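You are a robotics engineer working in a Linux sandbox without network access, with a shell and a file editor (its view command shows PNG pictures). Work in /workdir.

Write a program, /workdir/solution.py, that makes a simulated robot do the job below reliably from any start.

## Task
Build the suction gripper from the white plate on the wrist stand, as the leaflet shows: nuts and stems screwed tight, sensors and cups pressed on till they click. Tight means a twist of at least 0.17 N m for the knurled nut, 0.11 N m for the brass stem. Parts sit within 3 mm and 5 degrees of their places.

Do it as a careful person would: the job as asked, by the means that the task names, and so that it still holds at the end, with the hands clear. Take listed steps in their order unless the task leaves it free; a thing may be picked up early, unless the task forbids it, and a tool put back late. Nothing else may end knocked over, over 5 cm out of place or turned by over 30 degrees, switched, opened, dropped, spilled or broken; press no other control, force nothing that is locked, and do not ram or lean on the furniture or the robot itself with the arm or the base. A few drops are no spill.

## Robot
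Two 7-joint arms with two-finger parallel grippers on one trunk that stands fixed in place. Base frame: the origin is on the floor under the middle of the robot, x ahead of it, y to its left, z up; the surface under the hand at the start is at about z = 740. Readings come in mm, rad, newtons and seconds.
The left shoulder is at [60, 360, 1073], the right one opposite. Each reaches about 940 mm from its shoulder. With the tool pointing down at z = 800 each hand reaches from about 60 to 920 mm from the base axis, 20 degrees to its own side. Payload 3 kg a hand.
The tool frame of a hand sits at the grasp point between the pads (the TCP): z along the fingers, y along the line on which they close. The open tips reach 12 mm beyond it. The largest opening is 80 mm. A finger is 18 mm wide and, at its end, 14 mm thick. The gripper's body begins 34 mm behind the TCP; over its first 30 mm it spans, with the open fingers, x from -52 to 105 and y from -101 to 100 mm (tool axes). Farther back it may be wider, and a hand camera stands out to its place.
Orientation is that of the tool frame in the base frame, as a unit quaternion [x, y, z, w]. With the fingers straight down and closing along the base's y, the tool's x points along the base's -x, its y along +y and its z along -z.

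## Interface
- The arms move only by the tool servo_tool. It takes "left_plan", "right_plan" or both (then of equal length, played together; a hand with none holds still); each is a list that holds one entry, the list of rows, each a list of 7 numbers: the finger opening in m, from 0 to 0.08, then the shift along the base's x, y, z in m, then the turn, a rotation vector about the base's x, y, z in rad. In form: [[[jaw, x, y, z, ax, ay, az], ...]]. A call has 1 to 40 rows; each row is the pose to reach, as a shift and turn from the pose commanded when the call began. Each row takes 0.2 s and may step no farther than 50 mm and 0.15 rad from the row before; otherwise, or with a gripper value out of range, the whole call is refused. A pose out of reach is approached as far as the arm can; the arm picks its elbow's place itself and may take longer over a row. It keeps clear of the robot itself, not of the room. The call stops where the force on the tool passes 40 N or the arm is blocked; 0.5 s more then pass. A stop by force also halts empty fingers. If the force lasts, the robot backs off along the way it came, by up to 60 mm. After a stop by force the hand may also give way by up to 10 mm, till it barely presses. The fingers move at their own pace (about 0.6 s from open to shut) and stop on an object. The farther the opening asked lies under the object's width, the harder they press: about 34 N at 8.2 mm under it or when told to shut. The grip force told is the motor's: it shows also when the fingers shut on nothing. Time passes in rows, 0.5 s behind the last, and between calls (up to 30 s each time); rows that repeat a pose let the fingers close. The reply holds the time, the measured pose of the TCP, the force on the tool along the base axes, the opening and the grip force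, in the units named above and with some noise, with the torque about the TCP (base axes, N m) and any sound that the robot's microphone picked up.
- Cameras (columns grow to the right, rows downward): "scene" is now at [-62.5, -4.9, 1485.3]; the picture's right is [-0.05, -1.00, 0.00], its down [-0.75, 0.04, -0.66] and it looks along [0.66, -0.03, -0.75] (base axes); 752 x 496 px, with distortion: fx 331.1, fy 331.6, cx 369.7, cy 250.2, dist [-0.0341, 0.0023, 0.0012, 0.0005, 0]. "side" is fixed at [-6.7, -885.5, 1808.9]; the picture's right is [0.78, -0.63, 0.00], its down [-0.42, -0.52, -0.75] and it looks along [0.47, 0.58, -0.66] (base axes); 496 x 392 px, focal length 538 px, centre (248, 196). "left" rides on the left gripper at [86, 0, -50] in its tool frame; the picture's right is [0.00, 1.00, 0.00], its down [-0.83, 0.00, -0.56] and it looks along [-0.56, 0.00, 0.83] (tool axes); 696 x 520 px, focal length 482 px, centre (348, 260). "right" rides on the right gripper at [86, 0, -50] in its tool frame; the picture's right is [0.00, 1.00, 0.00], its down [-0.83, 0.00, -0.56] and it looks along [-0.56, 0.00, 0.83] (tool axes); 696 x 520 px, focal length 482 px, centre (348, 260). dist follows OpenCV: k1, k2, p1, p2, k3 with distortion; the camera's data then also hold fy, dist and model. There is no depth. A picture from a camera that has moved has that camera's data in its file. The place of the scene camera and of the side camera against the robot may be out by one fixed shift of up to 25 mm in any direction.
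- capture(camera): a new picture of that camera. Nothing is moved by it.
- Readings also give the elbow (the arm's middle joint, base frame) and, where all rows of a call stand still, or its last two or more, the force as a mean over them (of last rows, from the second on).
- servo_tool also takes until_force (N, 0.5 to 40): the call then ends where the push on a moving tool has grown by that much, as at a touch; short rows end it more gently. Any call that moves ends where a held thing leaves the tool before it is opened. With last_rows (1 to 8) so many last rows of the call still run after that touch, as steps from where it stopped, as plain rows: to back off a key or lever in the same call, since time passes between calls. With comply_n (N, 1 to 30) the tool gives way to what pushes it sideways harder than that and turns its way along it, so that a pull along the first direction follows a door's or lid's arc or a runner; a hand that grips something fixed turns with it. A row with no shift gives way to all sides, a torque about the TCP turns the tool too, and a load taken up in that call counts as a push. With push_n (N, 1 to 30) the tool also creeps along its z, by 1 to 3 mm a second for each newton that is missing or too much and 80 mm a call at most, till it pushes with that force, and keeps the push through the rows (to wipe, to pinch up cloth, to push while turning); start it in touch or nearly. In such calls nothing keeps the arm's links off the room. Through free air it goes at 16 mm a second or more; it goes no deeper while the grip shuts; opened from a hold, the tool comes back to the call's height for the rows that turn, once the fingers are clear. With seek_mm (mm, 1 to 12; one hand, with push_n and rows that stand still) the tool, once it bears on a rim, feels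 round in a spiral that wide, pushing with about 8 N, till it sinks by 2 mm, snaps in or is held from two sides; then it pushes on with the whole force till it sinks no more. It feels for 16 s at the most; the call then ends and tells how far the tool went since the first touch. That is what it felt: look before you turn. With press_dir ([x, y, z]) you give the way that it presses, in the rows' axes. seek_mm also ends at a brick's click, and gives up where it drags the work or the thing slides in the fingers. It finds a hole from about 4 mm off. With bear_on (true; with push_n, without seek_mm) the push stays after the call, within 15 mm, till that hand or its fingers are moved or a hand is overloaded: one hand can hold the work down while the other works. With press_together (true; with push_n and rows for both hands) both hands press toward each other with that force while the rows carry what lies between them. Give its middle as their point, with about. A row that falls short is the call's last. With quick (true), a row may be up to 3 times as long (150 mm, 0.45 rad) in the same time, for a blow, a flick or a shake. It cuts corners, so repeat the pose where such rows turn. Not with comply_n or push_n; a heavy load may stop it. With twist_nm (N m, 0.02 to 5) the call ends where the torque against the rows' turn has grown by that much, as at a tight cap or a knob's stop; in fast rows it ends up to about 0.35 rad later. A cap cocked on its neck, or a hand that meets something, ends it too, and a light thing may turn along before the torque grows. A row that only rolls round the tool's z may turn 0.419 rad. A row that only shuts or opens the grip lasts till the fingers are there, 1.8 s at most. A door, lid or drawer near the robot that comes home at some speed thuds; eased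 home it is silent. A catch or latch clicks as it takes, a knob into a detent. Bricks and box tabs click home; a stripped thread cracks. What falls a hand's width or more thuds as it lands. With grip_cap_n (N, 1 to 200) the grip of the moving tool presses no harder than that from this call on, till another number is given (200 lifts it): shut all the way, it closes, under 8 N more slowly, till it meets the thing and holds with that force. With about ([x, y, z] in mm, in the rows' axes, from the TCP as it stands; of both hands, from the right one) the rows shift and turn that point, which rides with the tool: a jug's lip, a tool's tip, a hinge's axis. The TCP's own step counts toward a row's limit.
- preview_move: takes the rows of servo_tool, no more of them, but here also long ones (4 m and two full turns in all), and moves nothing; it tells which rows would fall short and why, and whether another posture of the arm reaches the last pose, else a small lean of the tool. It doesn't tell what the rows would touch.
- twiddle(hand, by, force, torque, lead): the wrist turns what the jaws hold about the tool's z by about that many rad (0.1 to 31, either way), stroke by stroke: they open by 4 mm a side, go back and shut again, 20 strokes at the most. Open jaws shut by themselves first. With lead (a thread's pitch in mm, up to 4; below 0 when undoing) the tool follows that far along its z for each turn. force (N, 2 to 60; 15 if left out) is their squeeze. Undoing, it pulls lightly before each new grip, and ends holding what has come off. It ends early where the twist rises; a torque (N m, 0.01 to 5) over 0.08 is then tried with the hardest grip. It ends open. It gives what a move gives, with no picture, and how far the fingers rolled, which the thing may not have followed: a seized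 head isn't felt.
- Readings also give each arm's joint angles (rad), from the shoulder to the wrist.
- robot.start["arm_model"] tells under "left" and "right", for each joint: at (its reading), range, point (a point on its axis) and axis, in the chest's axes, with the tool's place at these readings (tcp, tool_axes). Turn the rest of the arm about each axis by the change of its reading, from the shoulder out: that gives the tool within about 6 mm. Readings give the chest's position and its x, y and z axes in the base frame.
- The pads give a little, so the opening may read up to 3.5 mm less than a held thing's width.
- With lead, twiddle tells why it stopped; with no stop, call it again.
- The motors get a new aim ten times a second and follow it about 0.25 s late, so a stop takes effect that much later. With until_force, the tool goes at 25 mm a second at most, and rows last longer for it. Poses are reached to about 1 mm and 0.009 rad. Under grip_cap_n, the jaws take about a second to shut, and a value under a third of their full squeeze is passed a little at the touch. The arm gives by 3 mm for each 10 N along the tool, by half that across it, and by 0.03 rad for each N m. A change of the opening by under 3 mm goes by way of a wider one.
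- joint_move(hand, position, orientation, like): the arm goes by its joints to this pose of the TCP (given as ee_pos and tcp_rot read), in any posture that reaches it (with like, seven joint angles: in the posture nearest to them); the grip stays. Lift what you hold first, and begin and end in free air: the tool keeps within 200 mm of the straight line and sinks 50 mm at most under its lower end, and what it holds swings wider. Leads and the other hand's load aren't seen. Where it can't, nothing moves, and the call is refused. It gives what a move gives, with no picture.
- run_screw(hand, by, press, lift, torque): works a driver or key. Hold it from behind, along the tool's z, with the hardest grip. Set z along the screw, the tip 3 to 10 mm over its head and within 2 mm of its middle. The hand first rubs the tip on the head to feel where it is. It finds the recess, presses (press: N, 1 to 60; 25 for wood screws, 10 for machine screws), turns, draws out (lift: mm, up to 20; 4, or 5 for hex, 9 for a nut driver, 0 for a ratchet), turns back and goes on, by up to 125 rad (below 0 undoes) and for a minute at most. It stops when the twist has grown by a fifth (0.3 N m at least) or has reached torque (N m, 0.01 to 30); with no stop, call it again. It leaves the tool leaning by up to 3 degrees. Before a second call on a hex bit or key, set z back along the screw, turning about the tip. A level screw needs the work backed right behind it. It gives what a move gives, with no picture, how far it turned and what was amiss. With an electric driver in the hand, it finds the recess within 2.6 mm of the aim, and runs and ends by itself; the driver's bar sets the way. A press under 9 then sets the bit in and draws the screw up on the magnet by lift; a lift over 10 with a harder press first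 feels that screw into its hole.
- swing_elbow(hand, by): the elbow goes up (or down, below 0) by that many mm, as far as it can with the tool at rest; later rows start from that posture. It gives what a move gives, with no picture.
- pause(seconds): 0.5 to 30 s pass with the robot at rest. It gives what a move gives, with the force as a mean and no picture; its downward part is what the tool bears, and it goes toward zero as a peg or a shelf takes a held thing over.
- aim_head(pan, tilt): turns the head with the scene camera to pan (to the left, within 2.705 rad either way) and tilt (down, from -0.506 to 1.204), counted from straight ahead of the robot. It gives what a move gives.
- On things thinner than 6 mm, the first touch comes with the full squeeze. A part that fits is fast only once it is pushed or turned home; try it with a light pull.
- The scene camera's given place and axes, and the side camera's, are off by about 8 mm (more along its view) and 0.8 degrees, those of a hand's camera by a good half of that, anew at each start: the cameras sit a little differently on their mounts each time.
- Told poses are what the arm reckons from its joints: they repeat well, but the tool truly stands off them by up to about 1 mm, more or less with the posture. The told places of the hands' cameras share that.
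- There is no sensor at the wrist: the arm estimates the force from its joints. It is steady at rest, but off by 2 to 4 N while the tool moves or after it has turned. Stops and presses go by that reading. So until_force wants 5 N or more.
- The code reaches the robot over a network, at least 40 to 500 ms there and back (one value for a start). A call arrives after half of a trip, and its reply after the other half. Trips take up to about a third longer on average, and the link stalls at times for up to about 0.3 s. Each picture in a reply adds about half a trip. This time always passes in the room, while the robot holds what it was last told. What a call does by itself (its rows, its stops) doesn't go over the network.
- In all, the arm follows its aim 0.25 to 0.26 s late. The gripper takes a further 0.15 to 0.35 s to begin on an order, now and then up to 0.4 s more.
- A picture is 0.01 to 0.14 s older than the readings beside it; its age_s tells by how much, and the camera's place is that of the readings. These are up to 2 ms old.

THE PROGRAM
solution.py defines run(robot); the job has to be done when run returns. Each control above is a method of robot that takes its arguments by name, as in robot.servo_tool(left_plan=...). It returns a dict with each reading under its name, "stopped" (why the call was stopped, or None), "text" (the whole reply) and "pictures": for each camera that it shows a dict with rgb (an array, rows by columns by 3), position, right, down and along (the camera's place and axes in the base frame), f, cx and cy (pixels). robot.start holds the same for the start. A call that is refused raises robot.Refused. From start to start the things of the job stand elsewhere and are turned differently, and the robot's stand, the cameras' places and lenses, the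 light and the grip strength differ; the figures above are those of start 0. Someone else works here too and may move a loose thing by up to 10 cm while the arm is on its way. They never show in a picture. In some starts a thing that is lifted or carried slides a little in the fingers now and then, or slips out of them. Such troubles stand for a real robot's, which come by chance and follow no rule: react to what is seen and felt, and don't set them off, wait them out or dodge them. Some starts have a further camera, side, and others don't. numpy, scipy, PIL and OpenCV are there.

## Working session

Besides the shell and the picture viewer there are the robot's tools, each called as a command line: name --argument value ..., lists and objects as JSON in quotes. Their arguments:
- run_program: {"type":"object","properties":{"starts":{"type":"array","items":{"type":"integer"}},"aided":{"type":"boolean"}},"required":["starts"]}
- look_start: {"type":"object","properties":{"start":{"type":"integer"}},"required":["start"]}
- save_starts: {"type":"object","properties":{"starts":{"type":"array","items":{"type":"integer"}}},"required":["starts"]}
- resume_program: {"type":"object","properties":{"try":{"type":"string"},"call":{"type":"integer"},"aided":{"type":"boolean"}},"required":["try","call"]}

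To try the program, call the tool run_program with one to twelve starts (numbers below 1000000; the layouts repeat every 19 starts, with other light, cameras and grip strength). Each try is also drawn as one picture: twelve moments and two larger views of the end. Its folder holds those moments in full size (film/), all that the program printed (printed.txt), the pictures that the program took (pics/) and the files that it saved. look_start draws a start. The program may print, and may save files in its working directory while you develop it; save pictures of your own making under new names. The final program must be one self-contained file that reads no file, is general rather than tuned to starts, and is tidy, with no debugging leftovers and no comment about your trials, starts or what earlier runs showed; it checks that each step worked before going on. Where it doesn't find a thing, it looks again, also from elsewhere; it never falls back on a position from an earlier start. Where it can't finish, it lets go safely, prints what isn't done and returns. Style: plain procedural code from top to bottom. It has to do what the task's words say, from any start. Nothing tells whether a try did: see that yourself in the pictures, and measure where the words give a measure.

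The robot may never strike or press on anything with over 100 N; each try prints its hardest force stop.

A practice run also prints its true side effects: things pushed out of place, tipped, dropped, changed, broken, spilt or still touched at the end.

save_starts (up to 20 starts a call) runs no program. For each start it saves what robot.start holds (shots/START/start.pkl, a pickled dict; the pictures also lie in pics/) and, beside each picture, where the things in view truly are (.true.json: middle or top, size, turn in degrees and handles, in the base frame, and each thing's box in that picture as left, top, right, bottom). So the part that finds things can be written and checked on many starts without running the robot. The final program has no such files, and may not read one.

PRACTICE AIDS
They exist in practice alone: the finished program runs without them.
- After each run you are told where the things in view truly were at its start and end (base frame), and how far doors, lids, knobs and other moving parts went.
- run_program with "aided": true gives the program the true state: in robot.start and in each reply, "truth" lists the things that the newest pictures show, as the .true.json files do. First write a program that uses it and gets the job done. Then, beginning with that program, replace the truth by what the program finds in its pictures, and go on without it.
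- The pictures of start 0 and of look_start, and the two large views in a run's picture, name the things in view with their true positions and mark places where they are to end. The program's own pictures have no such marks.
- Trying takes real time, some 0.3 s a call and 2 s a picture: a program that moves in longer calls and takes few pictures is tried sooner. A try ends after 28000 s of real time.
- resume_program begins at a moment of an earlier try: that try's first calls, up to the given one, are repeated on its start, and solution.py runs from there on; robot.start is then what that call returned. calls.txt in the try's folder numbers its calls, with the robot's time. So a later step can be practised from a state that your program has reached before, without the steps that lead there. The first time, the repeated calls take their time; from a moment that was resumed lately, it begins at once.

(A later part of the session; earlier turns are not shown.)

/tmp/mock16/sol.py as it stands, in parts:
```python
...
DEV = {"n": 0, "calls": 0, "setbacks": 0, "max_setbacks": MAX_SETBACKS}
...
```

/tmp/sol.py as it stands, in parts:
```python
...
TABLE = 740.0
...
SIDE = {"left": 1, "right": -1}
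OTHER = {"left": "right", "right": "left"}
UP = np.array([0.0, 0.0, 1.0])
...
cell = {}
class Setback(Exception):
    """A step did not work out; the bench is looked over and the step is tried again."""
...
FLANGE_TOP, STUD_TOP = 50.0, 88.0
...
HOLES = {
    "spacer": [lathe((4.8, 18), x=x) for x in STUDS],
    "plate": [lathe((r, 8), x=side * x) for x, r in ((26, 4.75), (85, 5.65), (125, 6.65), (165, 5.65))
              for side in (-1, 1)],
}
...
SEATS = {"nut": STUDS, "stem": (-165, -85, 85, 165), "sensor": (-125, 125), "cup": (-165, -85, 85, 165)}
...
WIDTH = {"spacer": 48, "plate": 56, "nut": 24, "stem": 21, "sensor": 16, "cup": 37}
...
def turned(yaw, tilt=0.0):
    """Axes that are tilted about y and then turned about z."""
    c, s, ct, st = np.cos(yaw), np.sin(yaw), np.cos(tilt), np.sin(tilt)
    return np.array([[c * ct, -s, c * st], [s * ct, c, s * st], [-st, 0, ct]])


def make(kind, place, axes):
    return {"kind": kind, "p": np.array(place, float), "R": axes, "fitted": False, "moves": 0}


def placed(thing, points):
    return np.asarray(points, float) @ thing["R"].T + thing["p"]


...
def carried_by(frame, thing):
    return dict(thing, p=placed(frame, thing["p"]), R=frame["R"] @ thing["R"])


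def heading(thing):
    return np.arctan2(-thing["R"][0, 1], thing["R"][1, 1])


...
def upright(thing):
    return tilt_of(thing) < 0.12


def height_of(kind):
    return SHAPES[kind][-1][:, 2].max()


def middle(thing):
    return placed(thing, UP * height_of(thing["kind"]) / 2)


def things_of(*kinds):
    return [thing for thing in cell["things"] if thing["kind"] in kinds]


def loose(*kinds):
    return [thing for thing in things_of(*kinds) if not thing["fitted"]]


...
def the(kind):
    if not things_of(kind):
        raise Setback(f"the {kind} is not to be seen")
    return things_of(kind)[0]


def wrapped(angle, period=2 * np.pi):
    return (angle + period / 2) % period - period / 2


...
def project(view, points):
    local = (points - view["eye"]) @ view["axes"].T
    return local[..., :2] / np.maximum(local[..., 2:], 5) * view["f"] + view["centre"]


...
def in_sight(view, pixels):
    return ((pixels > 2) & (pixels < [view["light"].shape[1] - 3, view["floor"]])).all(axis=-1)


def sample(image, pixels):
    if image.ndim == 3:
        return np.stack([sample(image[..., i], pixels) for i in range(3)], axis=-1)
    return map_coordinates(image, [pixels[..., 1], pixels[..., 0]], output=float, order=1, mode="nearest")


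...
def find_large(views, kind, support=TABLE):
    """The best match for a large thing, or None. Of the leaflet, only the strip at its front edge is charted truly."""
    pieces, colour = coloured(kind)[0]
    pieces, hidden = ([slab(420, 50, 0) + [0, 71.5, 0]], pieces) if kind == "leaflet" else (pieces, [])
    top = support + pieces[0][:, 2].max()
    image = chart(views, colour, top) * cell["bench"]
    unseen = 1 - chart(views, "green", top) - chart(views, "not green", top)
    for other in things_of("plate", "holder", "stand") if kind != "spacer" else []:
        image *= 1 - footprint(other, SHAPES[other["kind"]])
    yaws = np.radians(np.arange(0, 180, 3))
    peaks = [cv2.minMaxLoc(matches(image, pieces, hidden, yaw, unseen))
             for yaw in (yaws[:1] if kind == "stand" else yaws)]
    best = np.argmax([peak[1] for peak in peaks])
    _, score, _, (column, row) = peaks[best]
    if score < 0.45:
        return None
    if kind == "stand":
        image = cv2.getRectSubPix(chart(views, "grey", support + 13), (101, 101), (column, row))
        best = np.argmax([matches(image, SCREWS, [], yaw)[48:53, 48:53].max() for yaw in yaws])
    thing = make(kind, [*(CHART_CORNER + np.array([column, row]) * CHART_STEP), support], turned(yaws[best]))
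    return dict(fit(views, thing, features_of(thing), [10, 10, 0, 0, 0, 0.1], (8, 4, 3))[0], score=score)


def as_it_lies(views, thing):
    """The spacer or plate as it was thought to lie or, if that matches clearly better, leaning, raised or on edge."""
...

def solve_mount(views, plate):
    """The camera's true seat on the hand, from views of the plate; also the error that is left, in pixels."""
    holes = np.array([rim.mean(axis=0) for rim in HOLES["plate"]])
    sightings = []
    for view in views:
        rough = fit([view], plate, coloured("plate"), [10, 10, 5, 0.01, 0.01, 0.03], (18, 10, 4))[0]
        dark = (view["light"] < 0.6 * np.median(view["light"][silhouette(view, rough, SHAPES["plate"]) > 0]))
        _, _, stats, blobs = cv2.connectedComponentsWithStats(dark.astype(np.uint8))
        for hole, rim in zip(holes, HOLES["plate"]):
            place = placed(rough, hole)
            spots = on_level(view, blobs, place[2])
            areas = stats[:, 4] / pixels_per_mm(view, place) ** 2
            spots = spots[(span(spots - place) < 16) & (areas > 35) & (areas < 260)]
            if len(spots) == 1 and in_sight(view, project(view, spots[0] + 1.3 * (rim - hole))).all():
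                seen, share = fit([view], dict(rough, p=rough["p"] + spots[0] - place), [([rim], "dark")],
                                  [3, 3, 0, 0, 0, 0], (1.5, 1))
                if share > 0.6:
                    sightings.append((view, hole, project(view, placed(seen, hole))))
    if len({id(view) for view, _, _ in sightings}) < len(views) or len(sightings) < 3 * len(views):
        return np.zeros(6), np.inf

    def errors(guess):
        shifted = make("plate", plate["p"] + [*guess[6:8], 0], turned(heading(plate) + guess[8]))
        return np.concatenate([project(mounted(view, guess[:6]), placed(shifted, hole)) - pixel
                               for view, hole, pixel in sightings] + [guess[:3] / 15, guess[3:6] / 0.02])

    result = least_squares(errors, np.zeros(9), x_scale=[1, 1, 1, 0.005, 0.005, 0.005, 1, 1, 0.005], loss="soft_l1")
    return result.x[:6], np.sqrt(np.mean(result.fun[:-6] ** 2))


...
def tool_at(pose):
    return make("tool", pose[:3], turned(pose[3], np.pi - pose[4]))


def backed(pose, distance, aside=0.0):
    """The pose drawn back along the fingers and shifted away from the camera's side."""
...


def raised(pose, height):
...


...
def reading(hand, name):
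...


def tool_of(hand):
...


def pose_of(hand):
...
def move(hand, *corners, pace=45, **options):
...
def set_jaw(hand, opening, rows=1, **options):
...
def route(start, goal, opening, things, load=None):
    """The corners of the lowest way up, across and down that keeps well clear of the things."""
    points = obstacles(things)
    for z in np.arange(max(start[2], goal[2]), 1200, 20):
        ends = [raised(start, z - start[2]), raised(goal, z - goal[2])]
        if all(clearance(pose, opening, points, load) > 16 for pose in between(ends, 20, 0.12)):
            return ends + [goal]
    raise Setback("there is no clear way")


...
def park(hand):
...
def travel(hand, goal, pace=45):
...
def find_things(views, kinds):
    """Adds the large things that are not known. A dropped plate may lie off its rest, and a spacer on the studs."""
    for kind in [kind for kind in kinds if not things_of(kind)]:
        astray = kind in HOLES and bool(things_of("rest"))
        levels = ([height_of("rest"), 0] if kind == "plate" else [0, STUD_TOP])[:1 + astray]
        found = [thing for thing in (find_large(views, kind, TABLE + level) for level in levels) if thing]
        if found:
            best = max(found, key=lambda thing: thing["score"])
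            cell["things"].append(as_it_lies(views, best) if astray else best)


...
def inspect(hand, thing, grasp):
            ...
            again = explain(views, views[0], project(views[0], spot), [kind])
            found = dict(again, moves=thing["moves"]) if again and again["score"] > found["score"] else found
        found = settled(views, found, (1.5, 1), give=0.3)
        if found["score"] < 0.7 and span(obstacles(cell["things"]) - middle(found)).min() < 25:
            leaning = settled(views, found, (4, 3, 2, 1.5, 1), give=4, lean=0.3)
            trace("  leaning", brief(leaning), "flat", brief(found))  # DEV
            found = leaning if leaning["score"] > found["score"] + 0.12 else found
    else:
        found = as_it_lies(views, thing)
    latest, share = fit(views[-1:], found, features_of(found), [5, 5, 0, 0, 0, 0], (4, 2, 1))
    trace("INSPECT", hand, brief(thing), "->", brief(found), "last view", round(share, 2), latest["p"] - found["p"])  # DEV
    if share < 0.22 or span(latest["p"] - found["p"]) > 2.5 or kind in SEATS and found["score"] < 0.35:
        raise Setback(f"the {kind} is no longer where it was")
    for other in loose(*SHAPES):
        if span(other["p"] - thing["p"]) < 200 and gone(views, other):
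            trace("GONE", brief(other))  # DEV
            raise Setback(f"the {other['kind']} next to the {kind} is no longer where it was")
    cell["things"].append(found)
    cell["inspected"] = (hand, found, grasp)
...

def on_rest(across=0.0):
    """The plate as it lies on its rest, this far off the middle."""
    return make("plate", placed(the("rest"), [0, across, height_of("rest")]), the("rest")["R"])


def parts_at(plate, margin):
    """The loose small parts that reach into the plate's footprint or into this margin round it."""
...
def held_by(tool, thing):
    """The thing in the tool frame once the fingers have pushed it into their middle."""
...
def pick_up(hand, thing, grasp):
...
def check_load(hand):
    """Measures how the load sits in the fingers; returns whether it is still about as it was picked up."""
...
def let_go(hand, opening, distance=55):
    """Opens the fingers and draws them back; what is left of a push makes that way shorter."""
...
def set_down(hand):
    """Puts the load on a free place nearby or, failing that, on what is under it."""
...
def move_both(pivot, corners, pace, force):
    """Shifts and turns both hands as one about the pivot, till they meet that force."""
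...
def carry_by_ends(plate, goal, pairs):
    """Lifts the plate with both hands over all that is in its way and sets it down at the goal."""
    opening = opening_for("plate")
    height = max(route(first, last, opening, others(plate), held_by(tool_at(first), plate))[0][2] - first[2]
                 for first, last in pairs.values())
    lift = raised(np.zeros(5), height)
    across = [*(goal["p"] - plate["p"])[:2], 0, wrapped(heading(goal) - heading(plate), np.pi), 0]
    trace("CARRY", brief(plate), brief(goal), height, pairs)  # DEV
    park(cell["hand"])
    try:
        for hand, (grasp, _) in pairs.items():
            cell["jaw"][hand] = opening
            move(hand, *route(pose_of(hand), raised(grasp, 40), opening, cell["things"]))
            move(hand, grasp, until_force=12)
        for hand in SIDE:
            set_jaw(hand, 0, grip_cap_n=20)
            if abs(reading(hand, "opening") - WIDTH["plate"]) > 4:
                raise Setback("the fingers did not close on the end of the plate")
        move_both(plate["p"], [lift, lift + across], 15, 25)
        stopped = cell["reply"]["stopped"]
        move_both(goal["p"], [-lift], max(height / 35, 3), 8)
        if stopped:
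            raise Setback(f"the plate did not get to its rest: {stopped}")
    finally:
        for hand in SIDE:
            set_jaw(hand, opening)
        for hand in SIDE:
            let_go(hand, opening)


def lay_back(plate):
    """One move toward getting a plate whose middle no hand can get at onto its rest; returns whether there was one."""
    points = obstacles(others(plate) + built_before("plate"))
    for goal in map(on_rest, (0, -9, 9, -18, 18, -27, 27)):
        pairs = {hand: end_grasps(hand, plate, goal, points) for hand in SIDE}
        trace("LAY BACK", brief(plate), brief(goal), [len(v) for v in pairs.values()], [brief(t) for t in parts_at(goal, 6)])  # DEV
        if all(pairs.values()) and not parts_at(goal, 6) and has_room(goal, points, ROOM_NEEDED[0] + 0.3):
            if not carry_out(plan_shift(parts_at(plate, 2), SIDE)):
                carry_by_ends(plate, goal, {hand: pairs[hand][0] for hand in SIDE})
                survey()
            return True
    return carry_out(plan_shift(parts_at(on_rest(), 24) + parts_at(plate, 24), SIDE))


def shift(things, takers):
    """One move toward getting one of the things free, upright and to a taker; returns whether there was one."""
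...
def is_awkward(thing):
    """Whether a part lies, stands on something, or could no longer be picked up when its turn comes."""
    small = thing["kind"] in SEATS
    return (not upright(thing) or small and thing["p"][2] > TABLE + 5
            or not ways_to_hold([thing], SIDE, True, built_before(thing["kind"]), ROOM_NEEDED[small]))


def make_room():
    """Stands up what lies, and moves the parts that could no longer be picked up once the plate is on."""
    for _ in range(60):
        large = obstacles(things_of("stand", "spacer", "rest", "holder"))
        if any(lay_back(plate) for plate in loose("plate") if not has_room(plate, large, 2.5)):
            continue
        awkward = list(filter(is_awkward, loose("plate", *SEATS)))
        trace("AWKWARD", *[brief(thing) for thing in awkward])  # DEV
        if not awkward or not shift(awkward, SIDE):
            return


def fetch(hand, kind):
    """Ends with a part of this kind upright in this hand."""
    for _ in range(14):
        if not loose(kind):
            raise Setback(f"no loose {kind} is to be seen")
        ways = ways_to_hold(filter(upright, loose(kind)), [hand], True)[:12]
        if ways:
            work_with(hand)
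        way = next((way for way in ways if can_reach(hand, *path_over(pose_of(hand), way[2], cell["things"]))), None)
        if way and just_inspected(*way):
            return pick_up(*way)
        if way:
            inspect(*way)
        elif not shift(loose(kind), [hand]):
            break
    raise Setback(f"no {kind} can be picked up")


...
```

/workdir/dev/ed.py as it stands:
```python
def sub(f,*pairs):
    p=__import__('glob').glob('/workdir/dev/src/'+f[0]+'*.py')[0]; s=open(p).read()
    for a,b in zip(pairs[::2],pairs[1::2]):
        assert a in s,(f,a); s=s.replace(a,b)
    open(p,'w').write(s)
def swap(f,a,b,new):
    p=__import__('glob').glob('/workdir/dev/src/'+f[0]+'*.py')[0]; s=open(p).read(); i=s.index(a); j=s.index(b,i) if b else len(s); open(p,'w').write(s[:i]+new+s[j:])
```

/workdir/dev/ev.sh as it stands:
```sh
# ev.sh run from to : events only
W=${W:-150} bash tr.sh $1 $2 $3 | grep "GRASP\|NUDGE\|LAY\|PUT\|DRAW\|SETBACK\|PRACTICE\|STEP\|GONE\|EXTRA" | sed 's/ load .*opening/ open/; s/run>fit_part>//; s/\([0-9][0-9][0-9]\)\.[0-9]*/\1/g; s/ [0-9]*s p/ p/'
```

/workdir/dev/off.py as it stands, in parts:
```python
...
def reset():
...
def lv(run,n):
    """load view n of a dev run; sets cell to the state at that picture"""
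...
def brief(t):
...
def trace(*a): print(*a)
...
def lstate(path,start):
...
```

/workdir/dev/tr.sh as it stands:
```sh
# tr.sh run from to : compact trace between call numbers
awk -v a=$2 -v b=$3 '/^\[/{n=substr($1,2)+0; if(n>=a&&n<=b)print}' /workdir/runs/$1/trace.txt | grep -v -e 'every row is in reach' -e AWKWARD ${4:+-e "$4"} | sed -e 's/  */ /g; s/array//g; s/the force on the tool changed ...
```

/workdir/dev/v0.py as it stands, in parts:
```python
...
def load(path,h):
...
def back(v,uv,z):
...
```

```bash
cd /workdir/dev; W=190 bash ev.sh 039_start110 0 900 | head -70; grep -m1 SURVEY /workdir/runs/039_start110/trace.txt
```

```text
[43 p20] STEP ('spacer', 0) cpu 19
[55 p22] GRASP left nut(729,160,739 y-0.0 t0 s0.81) [729 160 754 -0.26 0.] open 22.8
[60 p23] PUT left nut(526,179,740 y0.0 t0 s0.81) [526 180 754 -0.26 0.]
[74 p25] GRASP right cup(659,-225,740 y0.0 t0 s0.89) [659 -225 765 0.26 0.] open 36.0
[79 p26] PUT right cup(508,-197,740 y0.0 t0 s0.89) [508 -197 765 0.26 -0.]
[89 p28] SETBACK the cup is no longer where it was @ make_room>shift>carry_out>inspect
[116 p40] STEP ('spacer', 0) cpu 46
[129 p42] GRASP right cup(753,-152,740 y-0.0 t0 s0.96) [753 -151 765 0.79 0.] open 36.0
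[134 p43] PUT right cup(525,-36.1,740 y-0.2 t0 s0.96) [525 -36. 764 0.79 0.]
[151 p45] GRASP left stem(857,432,739 y-14.8 t0 s0.78) [857 432 761 -0.26 0.22] open 18.0
[156 p46] PUT left stem(490,251,740 y-16.5 t0 s0.78) [489 251 761 -0.26 0.22]
[171 p48] GRASP left nut(792,119,739 y0.0 t0 s0.83) [792 119 754 0.52 0.] open 22.8
[176 p49] PUT left nut(507,-126,740 y-59.9 t0 s0.83) [507 -126 754 -0.52 0.]
[191 p51] GRASP left sensor(878,356,739 y-0.0 t0 s0.85) [878 360 770 -0.79 0.44] open 14.8
[196 p52] PUT left sensor(542,89.2,740 y-30.1 t0 s0.85) [543 93.35 769 -1.31 0.44]
[212 p54] GRASP left stem(783,58.0,739 y37.8 t0 s0.76) [783 57.95 761 -0.12 0.] open 20.0
[214 p54] SETBACK the stem has slipped out of the fingers @ make_room>shift>carry_out>put_down>travel>move>send>send
[241 p66] STEP ('spacer', 0) cpu 93
[264 p68] GRASP left stem(489,252,739 y44.4 t0 s0.76) [489 252 761 -0.27 0.] open 18.0
[269 p69] PUT left stem(471,215,740 y44.0 t0 s0.76) [472 215 761 -0.28 -0.]
[294 p71] GRASP right stem(474,215,739 y44.3 t0 s0.79) [474 215 761 0.77 0.] open 18.0
[299 p72] PUT right stem(471,0.1,740 y11.6 t0 s0.79) [471 -0.1 762 0.25 0.]
[323 p74] GRASP left cup(525,-34.4,739 y-0.0 t0 s0.88) [525 -34.39 764 -0.26 0.] open 35.2
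[328 p75] PUT left cup(471,215,740 y0.0 t0 s0.88) [471 215 764 -0.26 -0.]
[353 p77] GRASP right cup(472,214,740 y0.0 t0 s0.96) [472 214 765 0.52 0.] open 36.0
[358 p78] PUT right cup(526,-35.3,740 y-0.1 t0 s0.96) [526 -35.7 765 0.53 -0.]
[381 p80] GRASP left sensor(502,48.5,739 y0.0 t0 s0.75) [502 48.54 771 0. 0.] open 14.4
[386 p81] PUT left sensor(473,215,740 y0.4 t0 s0.75) [472 215 772 0. 0.]
[400 p83] GRASP left sensor(537,77.1,747 y-97.6 t90 s0.71) [532 44.38 754 -1.7 0.] open 14.8
[405 p84] PUT left sensor(492,80.5,747 y-157 t90 s0.71) [463 67.6 754 -2.75 0.]
[422 p86] GRASP right sensor(492,81.6,747 y-157 t90 s0.64) [457 67.47 756 0.39 0.44] open 14.0
[427 p87] PUT right sensor(509,35.7,740 y-37.4 t0 s0.64) [501 41.45 776 2.48 -1.13]
[452 p89] GRASP left sensor(474,216,739 y0.4 t0 s0.87) [473 216 771 -0.26 0.] open 14.8
[457 p90] PUT left sensor(544,89.6,740 y0.4 t0 s0.87) [544 89.6 771 -0.25 -0.]
[481 p92] GRASP right stem(484,125,740 y21.4 t0 s0.79) [484 125 761 0.37 0.] open 18.0
[486 p93] PUT right stem(472,216,740 y19.9 t0 s0.79) [472 216 761 0.37 0.]
[510 p95] GRASP left stem(470,216,739 y21.6 t0 s0.76) [470 216 761 -0.67 0.] open 18.0
[515 p96] PUT left stem(490,251,740 y20.6 t0 s0.76) [489 251 761 -0.67 0.]
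[540 p98] GRASP right nut(526,179,739 y-0.0 t0 s0.87) [526 179 754 1.31 0.] open 22.8
[545 p99] PUT right nut(472,180,740 y0.4 t0 s0.87) [472 180 754 1.31 0.]
[559 p101] GRASP left stem(522,139,749 y16.0 t90 s0.77) [541 145 756 0.28 -0.44] open 20.8
[564 p102] PUT left stem(538,210,749 y-137 t90 s0.77) [523 195 757 -2.34 -0.44]
[584 p104] GRASP right stem(536,209,749 y-131 t90 s0.62) [522 194 756 0.84 0.44] open 20.8
[589 p105] PUT right stem(594,119,758 y-48.7 t0 s0.62) [589 124 781 2.41 -1.13]
[604 p107] GRASP right stem(594,121,758 y-68.6 t0 s0.69) [594 121 780 0.9 0.] open 18.0
[609 p108] PUT right stem(526,144,740 y-71.1 t0 s0.69) [526 143 761 0.9 -0.01]
[632 p112] GRASP right spacer(749,-239,740 y120 t0 s0.82) [749 -239 755 2.1 0.] open 47.6
[646 p115] STEP ('plate', 0) cpu 208
[646 p115] LAY BACK plate(604,13.7,750 y86.2 t0 s0.84) plate(604,13.4,752 y86.2 t0 s0.00) [6, 6] []
[646 p115] LAY BACK plate(604,13.7,750 y86.2 t0 s0.84) plate(613,12.8,752 y86.2 t0 s0.00) [6, 6] []
[646 p115] LAY BACK plate(604,13.7,750 y86.2 t0 s0.84) plate(595,14.0,752 y86.2 t0 s0.00) [4, 6] []
[646 p115] LAY BACK plate(604,13.7,750 y86.2 t0 s0.84) plate(622,12.3,752 y86.2 t0 s0.00) [6, 6] []
[646 p115] LAY BACK plate(604,13.7,750 y86.2 t0 s0.84) plate(586,14.6,752 y86.2 t0 s0.00) [3, 6] []
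[646 p115] LAY BACK plate(604,13.7,750 y86.2 t0 s0.84) plate(631,11.7,752 y86.2 t0 s0.00) [6, 6] []
[646 p115] LAY BACK plate(604,13.7,750 y86.2 t0 s0.84) plate(577,15.2,752 y86.2 t0 s0.00) [3, 2] ['cup(526,-35.3,740 y-0.1 t0 s0.96)', 'sensor(544,89.6,740 y0.4 t0 s0.8
[653 p117] SETBACK no plate can be picked up @ fetch
[681 p129] STEP ('plate', 0) cpu 221
[681 p129] LAY BACK plate(605,13.8,750 y86.2 t0 s0.82) plate(604,13.4,752 y86.2 t0 s0.00) [6, 6] []
[681 p129] LAY BACK plate(605,13.8,750 y86.2 t0 s0.82) plate(613,12.8,752 y86.2 t0 s0.00) [6, 6] []
[681 p129] LAY BACK plate(605,13.8,750 y86.2 t0 s0.82) plate(595,14.0,752 y86.2 t0 s0.00) [4, 6] []
[681 p129] LAY BACK plate(605,13.8,750 y86.2 t0 s0.82) plate(622,12.3,752 y86.2 t0 s0.00) [6, 6] []
[681 p129] LAY BACK plate(605,13.8,750 y86.2 t0 s0.82) plate(586,14.6,752 y86.2 t0 s0.00) [3, 6] []
[681 p129] LAY BACK plate(605,13.8,750 y86.2 t0 s0.82) plate(631,11.7,752 y86.2 t0 s0.00) [6, 6] []
[681 p129] LAY BACK plate(605,13.8,750 y86.2 t0 s0.82) plate(577,15.2,752 y86.2 t0 s0.00) [3, 2] ['sensor(544,88.9,740 y-0.0 t0 s0.77)', 'cup(526,-35.2,740 y0.0 t0 s0.7
[689 p131] LAY BACK plate(605,13.8,750 y86.2 t0 s0.82) plate(604,13.4,752 y86.2 t0 s0.00) [6, 6] []
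[689 p131] LAY BACK plate(605,13.8,750 y86.2 t0 s0.82) plate(613,12.8,752 y86.2 t0 s0.00) [6, 6] []
[689 p131] LAY BACK plate(605,13.8,750 y86.2 t0 s0.82) plate(595,14.0,752 y86.2 t0 s0.00) [4, 6] []
[689 p131] LAY BACK plate(605,13.8,750 y86.2 t0 s0.82) plate(622,12.3,752 y86.2 t0 s0.00) [6, 6] []
[689 p131] LAY BACK plate(605,13.8,750 y86.2 t0 s0.82) plate(586,14.6,752 y86.2 t0 s0.00) [3, 6] []
[689 p131] LAY BACK plate(605,13.8,750 y86.2 t0 s0.82) plate(631,11.7,752 y86.2 t0 s0.00) [6, 6] []
[43 90s p20] SURVEY plate(604.4,13.4,752.0 y86.2 t0 s0.84) holder(689.0,306.7,740.0 y90.2 t0 s0.91) stand(710.1,0.4,740.0 y90.1 t0 s0.86) leaflet(955.1,112.8,740.0 y92.8 t0 s0.85) spacer(749.7,-239.8,740.0 y120.5 t0 s0.81) rest(604.4,13.4,740.0 y86.2 t0 s0.00) stem(483.7,125.5,740.0 y19.2 t0 s0.74) cup(778.8,-443.1,740.0 y-0.0 t0 s0.88) nut(730.3,161.0,740.0 y0.0 t0 s0.68) nut(793.3,120.1,740.0 y0.0 t0 s0.67) cup(803.5,-114.5,740.0 y0.0 t0 s0.81) cup(467.9,-76.5,740.0 y0.0 t0 s0.77) stem(856.6,434.7,740.0 y-7.9 t0 s0.77) stem(785.1,57.2,740.0 y34.9 t0 s0.74) cup(659.5,-225.6,740.0 y0.0 t0 s0.86) sensor(503.7,47.9,740.0 y0.0 t0 s0.81) stem(565.6,311.9,740.0 y-14.9 t0 s0.73) sensor(878.1,358.4,740.0 y0.0 t0 s0.85)
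```

```bash
cd /workdir/dev; for s in 100 105 106; do echo == $s; grep "SETBACK\|PRACTICE\|CARRY\|LAY BACK" /workdir/runs/039_start$s/trace.txt | cut -c1-230 | tail -12; grep SURVEY /workdir/runs/039_start$s/trace.txt | tail -1 | cut -c1-900; ls /workdir/runs/039_start$s | grep state | tr '\n' ' '; done
```

```text
== 100
[592 1014s p168] LAY BACK plate(598.2,-54.5,750.6 y85.4 t19 s0.67) plate(528.2,-89.9,752.0 y86.0 t0 s0.00) [5, 2] []
[592 1014s p168] CARRY plate(598.2,-54.5,750.6 y85.4 t19 s0.67) plate(528.2,-89.9,752.0 y86.0 t0 s0.00) 60.0 {'left': (array([608.96,  80.11, 754.2 ,  -1.65,   0.  ]), array([537.54,  44.73, 754.2 ,  -1.64,   0.  ])), 'right': (ar
[605 1056s p168] SETBACK the fingers did not close on the end of the plate @ run>fit_part>make_room><genexpr>>lay_back>carry_by_ends
[636 1106s p180] LAY BACK plate(598.7,-54.2,750.0 y88.0 t18 s0.68) plate(527.9,-89.9,752.0 y86.0 t0 s0.00) [5, 2] []
[636 1106s p180] CARRY plate(598.7,-54.2,750.0 y88.0 t18 s0.68) plate(527.9,-89.9,752.0 y86.0 t0 s0.00) 80.0 {'left': (array([603.29,  80.73, 754.2 ,  -1.61,   0.  ]), array([537.23,  44.73, 754.2 ,  -1.64,   0.  ])), 'right': (ar
[651 1151s p180] SETBACK the plate did not get to its rest: stopped in row 3 (left hand): the force on the tool changed by as much as was asked; the commanded pose now lies on the row's line, as far along as the tool got @ run>fit
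[681 1197s p192] LAY BACK plate(599.6,-53.9,749.9 y88.6 t18 s0.67) plate(527.9,-89.8,752.0 y85.9 t0 s0.00) [5, 2] []
[681 1197s p192] CARRY plate(599.6,-53.9,749.9 y88.6 t18 s0.67) plate(527.9,-89.8,752.0 y85.9 t0 s0.00) 80.0 {'left': (array([602.85,  81.03, 754.2 ,  -1.6 ,   0.  ]), array([537.49,  44.89, 754.2 ,  -1.64,   0.  ])), 'right': (ar
[696 1242s p192] SETBACK the plate did not get to its rest: stopped in row 3 (left hand): the force on the tool changed by as much as was asked; the commanded pose now lies on the row's line, as far along as the tool got @ run>fit
[725 1285s p204] LAY BACK plate(600.8,-54.1,750.2 y89.5 t19 s0.69) plate(528.1,-89.9,752.0 y85.9 t0 s0.00) [5, 1] []
[725 1285s p204] CARRY plate(600.8,-54.1,750.2 y89.5 t19 s0.69) plate(528.1,-89.9,752.0 y85.9 t0 s0.00) 80.0 {'left': (array([601.62,  70.86, 754.2 ,  -1.58,   0.  ]), array([536.95,  34.77, 754.2 ,  -1.64,   0.  ])), 'right': (ar
[740 1330s p204] SETBACK the plate did not get to its rest: stopped in row 3 (left hand): the force on the tool changed by as much as was asked; the commanded pose now lies on the row's line, as far along as the tool got @ run>fit
[725 1285s p204] SURVEY stand(659.9,-49.8,740.0 y90.1 t0 s0.90) leaflet(920.5,-72.3,740.0 y92.4 t0 s0.83) rest(528.1,-89.9,740.0 y85.9 t0 s0.77) spacer(661.4,-50.0,790.0 y90.3 t0 s0.86) plate(600.8,-54.1,750.2 y89.5 t19 s0.69) holder(641.1,254.5,740.0 y89.8 t0 s0.91) stem(454.5,142.8,740.0 y-8.7 t0 s0.74) cup(419.7,-151.9,740.0 y0.0 t0 s0.85) nut(526.0,162.0,740.0 y-0.0 t0 s0.72) sensor(489.5,107.5,740.0 y0.0 t0 s0.80) sensor(482.6,207.0,740.0 y-0.0 t0 s0.69) stem(746.4,223.6,740.0 y18.2 t0 s0.72) stem(453.6,78.5,740.0 y23.9 t0 s0.75) cup(603.9,-321.5,740.0 y-0.0 t0 s0.85) stem(442.3,282.0,740.0 y28.1 t0 s0.67) nut(513.5,292.0,740.0 y0.0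 t0 s0.69) cup(437.5,-288.2,740.0 y0.0 t0 s0.82) cup(454.4,-0.7,740.0 y0.0 t0 s0.90)
state187.pkl state235.pkl state379.pkl state43.pkl state471.pkl state513.pkl state550.pkl state592.pkl state636.pkl state681.pkl state725.pkl == 105
[504 910s p140] LAY BACK plate(629.2,-134.7,750.0 y75.9 t1 s0.79) plate(520.7,-168.4,752.0 y65.0 t0 s0.00) [1, 6] []
[504 910s p140] LAY BACK plate(629.2,-134.7,750.0 y75.9 t1 s0.79) plate(561.5,-187.5,752.0 y65.0 t0 s0.00) [0, 6] []
[504 910s p140] LAY BACK plate(629.2,-134.7,750.0 y75.9 t1 s0.79) plate(512.6,-164.6,752.0 y65.0 t0 s0.00) [0, 6] []
[510 934s p142] SETBACK no plate can be picked up @ run>fit_part>fetch
[537 974s p154] LAY BACK plate(630.8,-135.2,749.0 y76.0 t0 s0.75) plate(538.4,-176.3,752.0 y65.0 t0 s0.00) [0, 6] []
[537 974s p154] LAY BACK plate(630.8,-135.2,749.0 y76.0 t0 s0.75) plate(546.5,-180.1,752.0 y65.0 t0 s0.00) [0, 6] []
[537 974s p154] LAY BACK plate(630.8,-135.2,749.0 y76.0 t0 s0.75) plate(530.2,-172.5,752.0 y65.0 t0 s0.00) [0, 6] []
[537 974s p154] LAY BACK plate(630.8,-135.2,749.0 y76.0 t0 s0.75) plate(554.7,-183.9,752.0 y65.0 t0 s0.00) [0, 6] []
[537 974s p154] LAY BACK plate(630.8,-135.2,749.0 y76.0 t0 s0.75) plate(522.0,-168.7,752.0 y65.0 t0 s0.00) [1, 6] []
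[537 974s p154] LAY BACK plate(630.8,-135.2,749.0 y76.0 t0 s0.75) plate(562.8,-187.7,752.0 y65.0 t0 s0.00) [0, 6] []
[537 974s p154] LAY BACK plate(630.8,-135.2,749.0 y76.0 t0 s0.75) plate(513.9,-164.8,752.0 y65.0 t0 s0.00) [0, 6] []
[544 1001s p156] SETBACK no plate can be picked up @ run>fit_part>fetch
[537 974s p154] SURVEY stand(711.5,-100.6,740.0 y89.7 t0 s0.85) leaflet(992.4,-50.5,740.0 y93.4 t0 s0.83) rest(538.4,-176.3,740.0 y65.0 t0 s0.74) spacer(709.2,-100.7,790.0 y89.9 t0 s0.85) plate(630.8,-135.2,749.0 y76.0 t0 s0.75) holder(691.4,206.8,740.0 y90.6 t0 s0.86) cup(475.4,-110.3,740.0 y-0.0 t0 s0.72) cup(490.8,127.2,740.0 y0.0 t0 s0.68) stem(569.3,164.9,740.0 y-2.5 t0 s0.66) sensor(802.2,144.5,740.0 y-0.0 t0 s0.73) stem(786.6,200.8,740.0 y14.8 t0 s0.75) stem(510.8,197.6,740.0 y23.9 t0 s0.65) cup(567.1,90.1,740.0 y-0.0 t0 s0.68) sensor(720.7,358.6,740.0 y-0.0 t0 s0.77) nut(479.6,-42.3,740.0 y-0.0 t0 s0.63) cup(609.5,-535.6,740.0 y-0.0 t0 s0.89) stem(493.0,34.1,740.0 y8.7 t0 s0.64) nut(529.7,-1.2,740.0 y-0.0 t0 s0.62)
state227.pkl state261.pkl state327.pkl state43.pkl state471.pkl state504.pkl state537.pkl == 106
[162 291s p43] PRACTICE DROP plate 12 14 [ 709.4 -149.3  859.2] bring_over>bring_over>travel>move
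[163 293s p43] SETBACK the plate has slipped out of the fingers @ run>fit_part>bring_over>bring_over>travel>move>send>send
[200 361s p59] SETBACK the place of the plate is not to be seen @ run>fit_part>measure_seat
[233 428s p73] SETBACK the place of the plate is not to be seen @ run>fit_part>measure_seat
[266 495s p87] SETBACK the place of the plate is not to be seen @ run>fit_part>measure_seat
[260 471s p85] SURVEY stand(709.5,-149.4,740.0 y89.7 t0 s0.92) leaflet(975.8,-126.4,740.0 y83.9 t0 s0.84) rest(550.1,-78.9,740.0 y89.3 t0 s0.75) spacer(709.7,-151.2,790.0 y90.8 t0 s0.91) plate(929.2,-95.9,740.1 y90.3 t0 s0.50) holder(689.8,155.8,740.0 y89.7 t0 s0.86) stem(470.8,128.0,740.0 y-7.1 t0 s0.71) cup(471.1,-141.5,740.0 y-0.0 t0 s0.83) cup(478.5,-414.2,740.0 y-0.0 t0 s0.80) nut(795.5,135.0,740.0 y0.0 t0 s0.78) stem(469.5,196.8,740.0 y45.6 t0 s0.73) sensor(597.5,193.2,740.0 y0.0 t0 s0.78) cup(471.4,-213.3,740.0 y-0.0 t0 s0.84) nut(541.9,167.1,740.0 y-0.0 t0 s0.71) cup(698.3,-473.7,740.0 y-0.0 t0 s0.80) sensor(518.6,216.7,740.0 y-0.0 t0 s0.78) stem(469.1,-15.9,740.0 y17.0 t0 s0.70) stem(663.6,276.0,740.0 y-4.9 t0 s0.72)
state146.pkl state194.pkl state227.pkl state260.pkl state43.pkl 
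```

```bash
cd /workdir/dev; cp -r src /tmp/src_pre_turn; cat > e50.py <<'E'
from ed import *
sub('3','''    for other in things_of("plate", "holder", "stand") if kind != "spacer" else []:''',
'''    for other in [] if kind in HOLES else things_of("plate", "holder", "stand"):''',
'''def solve_mount(views, plate):''',
'''def face_down(views, plate):
    """Whether the views show the plate bare where its cup side is lettered."""
    lettering = np.array(list(product(np.arange(36, 74, 0.5), np.arange(-22, -12, 0.5), [height_of("plate")])))
    shades = []
    for view, side in product(views, (-1, 1)):
        pixels = project(view, placed(plate, lettering * [side, side, 1]))
        if in_sight(view, pixels).mean() > 0.9:
            shades.append(np.percentile(sample(view["light"], pixels[in_sight(view, pixels)]), (10, 80)))
    trace("  shades", *[round(1 - dark / light, 2) for dark, light in shades])  # DEV
    return bool(shades) and all(dark > 0.85 * light for dark, light in shades)


def solve_mount(views, plate):''')
sub('5','''A dropped plate may lie off its rest, and a spacer on the studs."""''','''A dropped plate or spacer may lie on the bench or the studs."""''',
'''        levels = ([height_of("rest"), 0] if kind == "plate" else [0, STUD_TOP])[:1 + astray]
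''','''        levels = ([height_of("rest")] * (kind == "plate") + [0, STUD_TOP])[:None if astray else 1]
''',
'''        found = as_it_lies(views, thing)
''','''        found = as_it_lies(views, thing)
    found["face down"] = kind == "plate" and face_down(views, found)
''')
sub('6','''def on_rest(across=0.0):
    """The plate as it lies on its rest, this far off the middle."""
    return make("plate", placed(the("rest"), [0, across, height_of("rest")]), the("rest")["R"])''',
'''def on_rest(across=0.0, along=0.0):
    """The plate as it lies on its rest, this far off the middle."""
    return make("plate", placed(the("rest"), [along, across, height_of("rest")]), the("rest")["R"])''',
'''    """Lifts the plate with both hands over all that is in its way and sets it down at the goal."""''',
'''    """Lifts the plate with both hands, past the stand's flange and over all else, and sets it down at the goal."""''',
'''    lift = raised(np.zeros(5), height)
    across = [*(goal["p"] - plate["p"])[:2], 0, wrapped(heading(goal) - heading(plate), np.pi), 0]
''','''    sideways = turned(heading(plate))[:2, 1]
    offset = (plate["p"] - the("stand")["p"])[:2] @ sideways
    away = np.sign(offset) * max(74 - abs(offset), 0) * sideways
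    corners = [[0, 0, 8, 0, 0], [*away, 14, 0, 0], [*away, height, 0, 0],
               [*(goal["p"] - plate["p"])[:2], height, wrapped(heading(goal) - heading(plate), np.pi), 0]]
''',
'''move_both(plate["p"], [lift, lift + across], 15, 25)''','''move_both(plate["p"], corners, 15, 25)''',
'''move_both(goal["p"], [-lift], max''','''move_both(goal["p"], [[0, 0, -height, 0, 0]], max''',
'''    for goal in map(on_rest, (0, -9, 9, -18, 18, -27, 27)):
''','''    for along, across in product((0, -35, 35, -70, 70), (0, -9, 9, -18, 18, -27, 27)):
        goal = on_rest(across, along)
''',
'''plan_shift(parts_at(plate, 2), SIDE)''','''plan_shift(parts_at(plate, 16), SIDE)''',
'''    return (not upright(thing) or small and thing["p"][2] > TABLE + 5
''','''    return (not upright(thing) or thing["p"][2] > TABLE + (5 if small else 30)
''',
'''        awkward = list(filter(is_awkward, loose("plate", *SEATS)))
        trace("AWKWARD", *[brief(thing) for thing in awkward])  # DEV
        if not awkward or not shift(awkward, SIDE):
            return
''','''        groups = (list(filter(is_awkward, loose(*kinds))) for kinds in (["plate"], SEATS))
        if not any(shift(awkward, SIDE) for awkward in groups if awkward):
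            return


def hand_over(giver, taker):
    """The taker, whose fingers are round the load, grips it; then the giver lets go and draws back."""
    thing = carried_by(tool_of(giver), cell["load"])
    set_jaw(taker, 0, grip_cap_n=200)
    if abs(reading(taker, "opening") - WIDTH[thing["kind"]]) > 4:
        set_jaw(taker, 80)
        move(taker, backed(pose_of(taker), 55))
        raise Setback(f"the {taker} hand did not get hold of the {thing['kind']}")
    let_go(giver, 80)
    cell["hand"], cell["load"] = taker, held_by(tool_of(taker), thing)


def turn_over(hand):
    """Holds the plate on end; the other hand takes it by the top, gives it half a turn and hands it back."""
    helper = OTHER[hand]
    level = np.array([450, 0, TABLE + 270, -2.2 * SIDE[hand], 0])
    on_end = level + [0, 0, 0, 0, np.pi / 2]
    top = middle(carried_by(tool_at(on_end), cell["load"])) + 172 * UP
    first, last = (np.append(top, [level[3] + turn * SIDE[hand], 0]) for turn in (np.pi, 0))
    travel(hand, level, pace=20)
    move(hand, on_end)
    cell["jaw"][helper] = 80.0
    move(helper, *route(pose_of(helper), raised(first, 60), 80, [])[:2], first)
    hand_over(hand, helper)
    move(helper, last)
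    move(hand, on_end, pace=15)
    hand_over(helper, hand)
    park(helper)
    move(hand, level)
''',
'''            return pick_up(*way)
''','''            pick_up(*way)
            return turn_over(hand) if way[1]["face down"] else None
''')
sub('4','''np.arange(max(start[2], goal[2]), 1200, 20)''','''np.arange(max(start[2], goal[2]), 1260, 20)''')
E
python e50.py; cat > t47.py <<'E'
from off import *
for run,s,st in (('039_start105',105%19,'state504.pkl'),('039_start100',100%19,'state592.pkl')):
    lstate(f'/workdir/runs/{run}/{st}',s)
    carry_by_ends=lambda *a: print('CARRY',brief(a[0]),brief(a[1]),a[2]); survey=lambda:None
    plan_shift=lambda things,takers: print('plan_shift',[brief(t) for t in things])
    t=time.time(); print(lay_back(the('plate')),time.time()-t)
reset(); views=[lv('039_start106',n) for n in range(46,58)]
cell.update(pickle.load(open('/workdir/runs/039_start106/state194.pkl','rb')))
cell['things']=[t for t in cell['things'] if t['fitted']]
find_things(views,['plate']); print(brief(the('plate')),[ (t['centre'],t['yaw'],t['tilt']) for v in views for t in v['truth'] if t['name']=='white tool plate'][:1])
E
python t47.py | cut -c1-220; python - <<'E'
import pickle
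s=pickle.load(open('/workdir/shots/0/start.pkl','rb')); print(s['arm_model'])
E
```

```text
LAY BACK plate(629.2,-134.7,750.0 y75.9 t1 s0.79) plate(537.0,-176.1,752.0 y65.0 t0 s0.00) [0, 6] []
LAY BACK plate(629.2,-134.7,750.0 y75.9 t1 s0.79) plate(545.2,-179.9,752.0 y65.0 t0 s0.00) [0, 6] []
LAY BACK plate(629.2,-134.7,750.0 y75.9 t1 s0.79) plate(528.9,-172.2,752.0 y65.0 t0 s0.00) [0, 6] []
LAY BACK plate(629.2,-134.7,750.0 y75.9 t1 s0.79) plate(553.3,-183.7,752.0 y65.0 t0 s0.00) [0, 6] []
LAY BACK plate(629.2,-134.7,750.0 y75.9 t1 s0.79) plate(520.7,-168.4,752.0 y65.0 t0 s0.00) [1, 6] []
LAY BACK plate(629.2,-134.7,750.0 y75.9 t1 s0.79) plate(561.5,-187.5,752.0 y65.0 t0 s0.00) [0, 6] []
LAY BACK plate(629.2,-134.7,750.0 y75.9 t1 s0.79) plate(512.6,-164.6,752.0 y65.0 t0 s0.00) [0, 6] []
LAY BACK plate(629.2,-134.7,750.0 y75.9 t1 s0.79) plate(522.2,-207.8,752.0 y65.0 t0 s0.00) [0, 6] []
LAY BACK plate(629.2,-134.7,750.0 y75.9 t1 s0.79) plate(530.4,-211.6,752.0 y65.0 t0 s0.00) [0, 6] []
LAY BACK plate(629.2,-134.7,750.0 y75.9 t1 s0.79) plate(514.1,-204.0,752.0 y65.0 t0 s0.00) [0, 6] []
LAY BACK plate(629.2,-134.7,750.0 y75.9 t1 s0.79) plate(538.5,-215.4,752.0 y65.0 t0 s0.00) [0, 6] []
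LAY BACK plate(629.2,-134.7,750.0 y75.9 t1 s0.79) plate(505.9,-200.2,752.0 y65.0 t0 s0.00) [1, 6] []
PLAN None
CARRY plate(629.2,-134.7,750.0 y75.9 t1 s0.79) plate(505.9,-200.2,752.0 y65.0 t0 s0.00) 60.0 {'left': (array([669.35,  25.29, 754.2 ,  -1.82,   0.  ]), array([575.65, -50.62, 754.2 ,  -2.01,   0.  ])), 'right': (array([ 
{'left': {'at': [0.38676, -0.12462, 0.08866, 2.30837, 0.01344, 0.95714, 0.46705], 'range': [[-2.86234, 2.86234], [-1.72788, 1.72788], [-2.86234, 2.86234], [0.10472, 3.03687], [-2.86234, 2.86234], [-0.57596, 3.12414], [-3.64774, 2.07694]], 'point': [[60.0, 360.0, 0.0], [60.0, 360.0, 0.0], [23.6, 374.8, 313.6], [96.4, 337.3, 323.8], [418.6, 173.5, 170.1], [418.6, 173.5, 170.1], [497.2, 133.9, 63.1]], 'axis': [[0.0, 0.0, -1.0], [0.3773, 0.9261, 0.0], [0.1151, -0.0469, -0.9923], [0.4572, 0.8893, 0.011], [-0.73, 0.3682, 0.5757], [0.4504, 0.8929, 0.0], [-0.0002, 0.0001, 1.0]], 'slides': [False, False, False, False, False, False, False], 'tcp': [497.2, 133.9, -36.9], 'tool_axes': [[-1.0, 0.0001, -0.0002], [0.0001, 1.0, -0.0001], [0.0002, -0.0001, -1.0]]}, 'right': {'at': [0.16773, -0.26424, 0.13631, 2.25654, 0.03822, 1.14616, 0.28274], 'range': [[-2.86234, 2.86234], [-1.72788, 1.72788], [-2.86234, 2.86234], [0.10472, 3.03687], [-2.86234, 2.86234], [-0.57596, 3.12414], [-3.64774, 2.07694]], 'point': [[60.0, -360.0, 0.0], [60.0, -360.0, 0.0], [-21.4, -373.8, 305.0], [54.6, -349.5, 326.4], [422.3, -239.1, 243.7], [422.3, -239.1, 243.7], [506.9, -214.5, 136.8]], 'axis': [[0.0, 0.0, 1.0], [-0.167, 0.986, 0.0], [-0.2574, -0.0436, 0.9653], [-0.2948, 0.9549, -0.0355], [0.8752, 0.2549, -0.4111], [-0.2799, 0.96, -0.0006], [0.0011, -0.0003, -1.0]], 'slides': [False, False, False, False, False, False, False], 'tcp': [507.0, -214.5, 36.8], 'tool_axes': [[-1.0, -0.0009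, -0.0011], [-0.0009, 1.0, -0.0003], [0.0011, -0.0003, -1.0]]}}Traceback (most recent call last):
  File "/workdir/dev/t47.py", line 6, in <module>
    t=time.time(); print(lay_back(the('plate')),time.time()-t)
                         ~~~~~~~~^^^^^^^^^^^^^^
  File "/tmp/sol.py", line 1408, in lay_back
    carry_by_ends(plate, goal, {hand: pairs[hand][0] for hand in SIDE})
    ~~~~~~~~~~~~~^^^^^^^^^^^^^^^^^^^^^^^^^^^^^^^^^^^^^^^^^^^^^^^^^^^^^^
  File "/tmp/sol.py", line 1377, in carry_by_ends
    park(cell["hand"])
    ~~~~^^^^^^^^^^^^^^
  File "/tmp/sol.py", line 808, in park
    if span(pose_of(hand) - goal) > 10:
            ~~~~~~~^^^^^^
  File "/tmp/sol.py", line 718, in pose_of
    rough = bearing(hand, aim["p"]) + SIDE[hand] * reading(hand, "joint angles")[6]
                                                   ~~~~~~~^^^^^^^^^^^^^^^^^^^^^^
  File "/tmp/sol.py", line 709, in reading
    return np.array(cell["reply"][f"{hand}_{name}"], float)
                    ~~~~^^^^^^^^^
KeyError: 'reply'
```

```bash
cd /workdir/dev; sed -i 's/^from off import \*/from off import *\nimport off/; s/    carry_by_ends=/    off.carry_by_ends=/; s/; survey=/; off.survey=/; s/    plan_shift=/    off.plan_shift=/' t47.py; python t47.py | cut -c1-220 | tail -14
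cat > x_turn.py <<'E'
def fit_part(kind, offset):
    for hand in ("left", "right"):
        fetch(hand, "plate")
        trace("TURN", hand)
        turn_over(hand)
        trace("LOADOK", check_load(hand))
        set_down(hand)
    fetch("left", "plate"); set_down("left")
    raise RuntimeError("dev stop")
E
python build.py dev 0 - x_turn.py
```

```text
LAY BACK plate(629.2,-134.7,750.0 y75.9 t1 s0.79) plate(514.1,-204.0,752.0 y65.0 t0 s0.00) [0, 6] []
LAY BACK plate(629.2,-134.7,750.0 y75.9 t1 s0.79) plate(538.5,-215.4,752.0 y65.0 t0 s0.00) [0, 6] []
LAY BACK plate(629.2,-134.7,750.0 y75.9 t1 s0.79) plate(505.9,-200.2,752.0 y65.0 t0 s0.00) [1, 6] []
plan_shift []
PLAN None
CARRY plate(629.2,-134.7,750.0 y75.9 t1 s0.79) plate(505.9,-200.2,752.0 y65.0 t0 s0.00) {'left': (array([669.35,  25.29, 754.2 ,  -1.82,   0.  ]), array([575.65, -50.62, 754.2 ,  -2.01,   0.  ])), 'right': (array([ 598.7
True 0.9392995834350586
LAY BACK plate(598.2,-54.5,750.6 y85.4 t19 s0.67) plate(528.2,-89.9,752.0 y86.0 t0 s0.00) [5, 2] []
plan_shift []
PLAN None
CARRY plate(598.2,-54.5,750.6 y85.4 t19 s0.67) plate(528.2,-89.9,752.0 y86.0 t0 s0.00) {'left': (array([608.96,  80.11, 754.2 ,  -1.65,   0.  ]), array([537.54,  44.73, 754.2 ,  -1.64,   0.  ])), 'right': (array([ 584.98
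True 0.07665681838989258
  lies ('plate(709.9,-155.1,828.3 y103.3 t0 s0.78)', np.float64(1.05)) ('plate(709.9,-155.1,828.3 y103.3 t0 s0.78)', np.float64(0.9))
plate(709.9,-155.1,828.3 y103.3 t0 s0.78) [([710.0, -156.0, 833.0], -77.0, 0)]
1847 lines
```

run_program --starts '[103]' --aided true

```text
start 103: the program ran to its end; ended at 193 s after 71 calls; force stops 0; side effects: none; picture: runs/040_start103/film.png
truly, at the start (base frame, mm): spacer block middle [687.0, -320.0, 749.0], turned -40.0 degrees; white tool plate middle [495.0, -132.0, 756.0], turned -105.0 degrees; knurled nut middle [541.0, 96.0, 747.0], turned -65.0 degrees; knurled nut middle [768.0, -5.0, 747.0], turned 32.0 degrees; brass stem middle [772.0, 281.0, 749.0], turned -3.0 degrees; brass stem middle [745.0, -52.0, 757.0], turned -158.0 degrees; brass stem middle [552.0, 181.0, 757.0], turned 88.0 degrees; brass stem middle [605.0, -61.0, 757.0], turned -44.0 degrees; part sensor middle [779.0, -103.0, 762.0], turned 40.0 degrees; part sensor middle [456.0, 96.0, 762.0], turned -23.0 degrees; suction cup middle [778.0, -582.0, 755.0], turned -103.0 degrees; suction cup middle [685.0, -495.0, 755.0], turned 10.0 degrees; suction cup middle [749.0, -475.0, 755.0], turned 95.0 degrees; suction cup middle [794.0, -155.0, 755.0], turned 160.0 degrees; stem holder middle [737.0, 174.0, 748.0], turned -113.0 degrees; plate rest middle [495.0, -132.0, 746.0], turned -105.0 degrees
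truly, at the end (base frame, mm): spacer block middle [687.0, -320.0, 749.0], turned -40.0 degrees; white tool plate middle [452.0, -1.0, 751.0], turned -125.0 degrees; knurled nut middle [541.0, 96.0, 747.0], turned -65.0 degrees; knurled nut middle [768.0, -5.0, 747.0], turned 32.0 degrees; brass stem middle [772.0, 281.0, 749.0], turned -3.0 degrees; brass stem middle [745.0, -52.0, 757.0], turned -158.0 degrees; brass stem middle [552.0, 181.0, 757.0], turned 88.0 degrees; brass stem middle [605.0, -61.0, 757.0], turned -44.0 degrees; part sensor middle [779.0, -103.0, 762.0], turned 40.0 degrees; part sensor middle [456.0, 96.0, 762.0], turned -23.0 degrees; suction cup middle [778.0, -582.0, 755.0], turned -103.0 degrees; suction cup middle [685.0, -495.0, 755.0], turned 10.0 degrees; suction cup middle [749.0, -475.0, 755.0], turned 95.0 degrees; suction cup middle [794.0, -155.0, 755.0], turned 160.0 degrees; plate rest middle [499.0, -135.0, 746.0], turned -106.0 degrees; stem holder middle [737.0, 174.0, 748.0], turned -113.0 degrees
Setback with the spacer: no loose plate is to be seen
time 192.8 calls 71 pictures 23 setbacks 1
```

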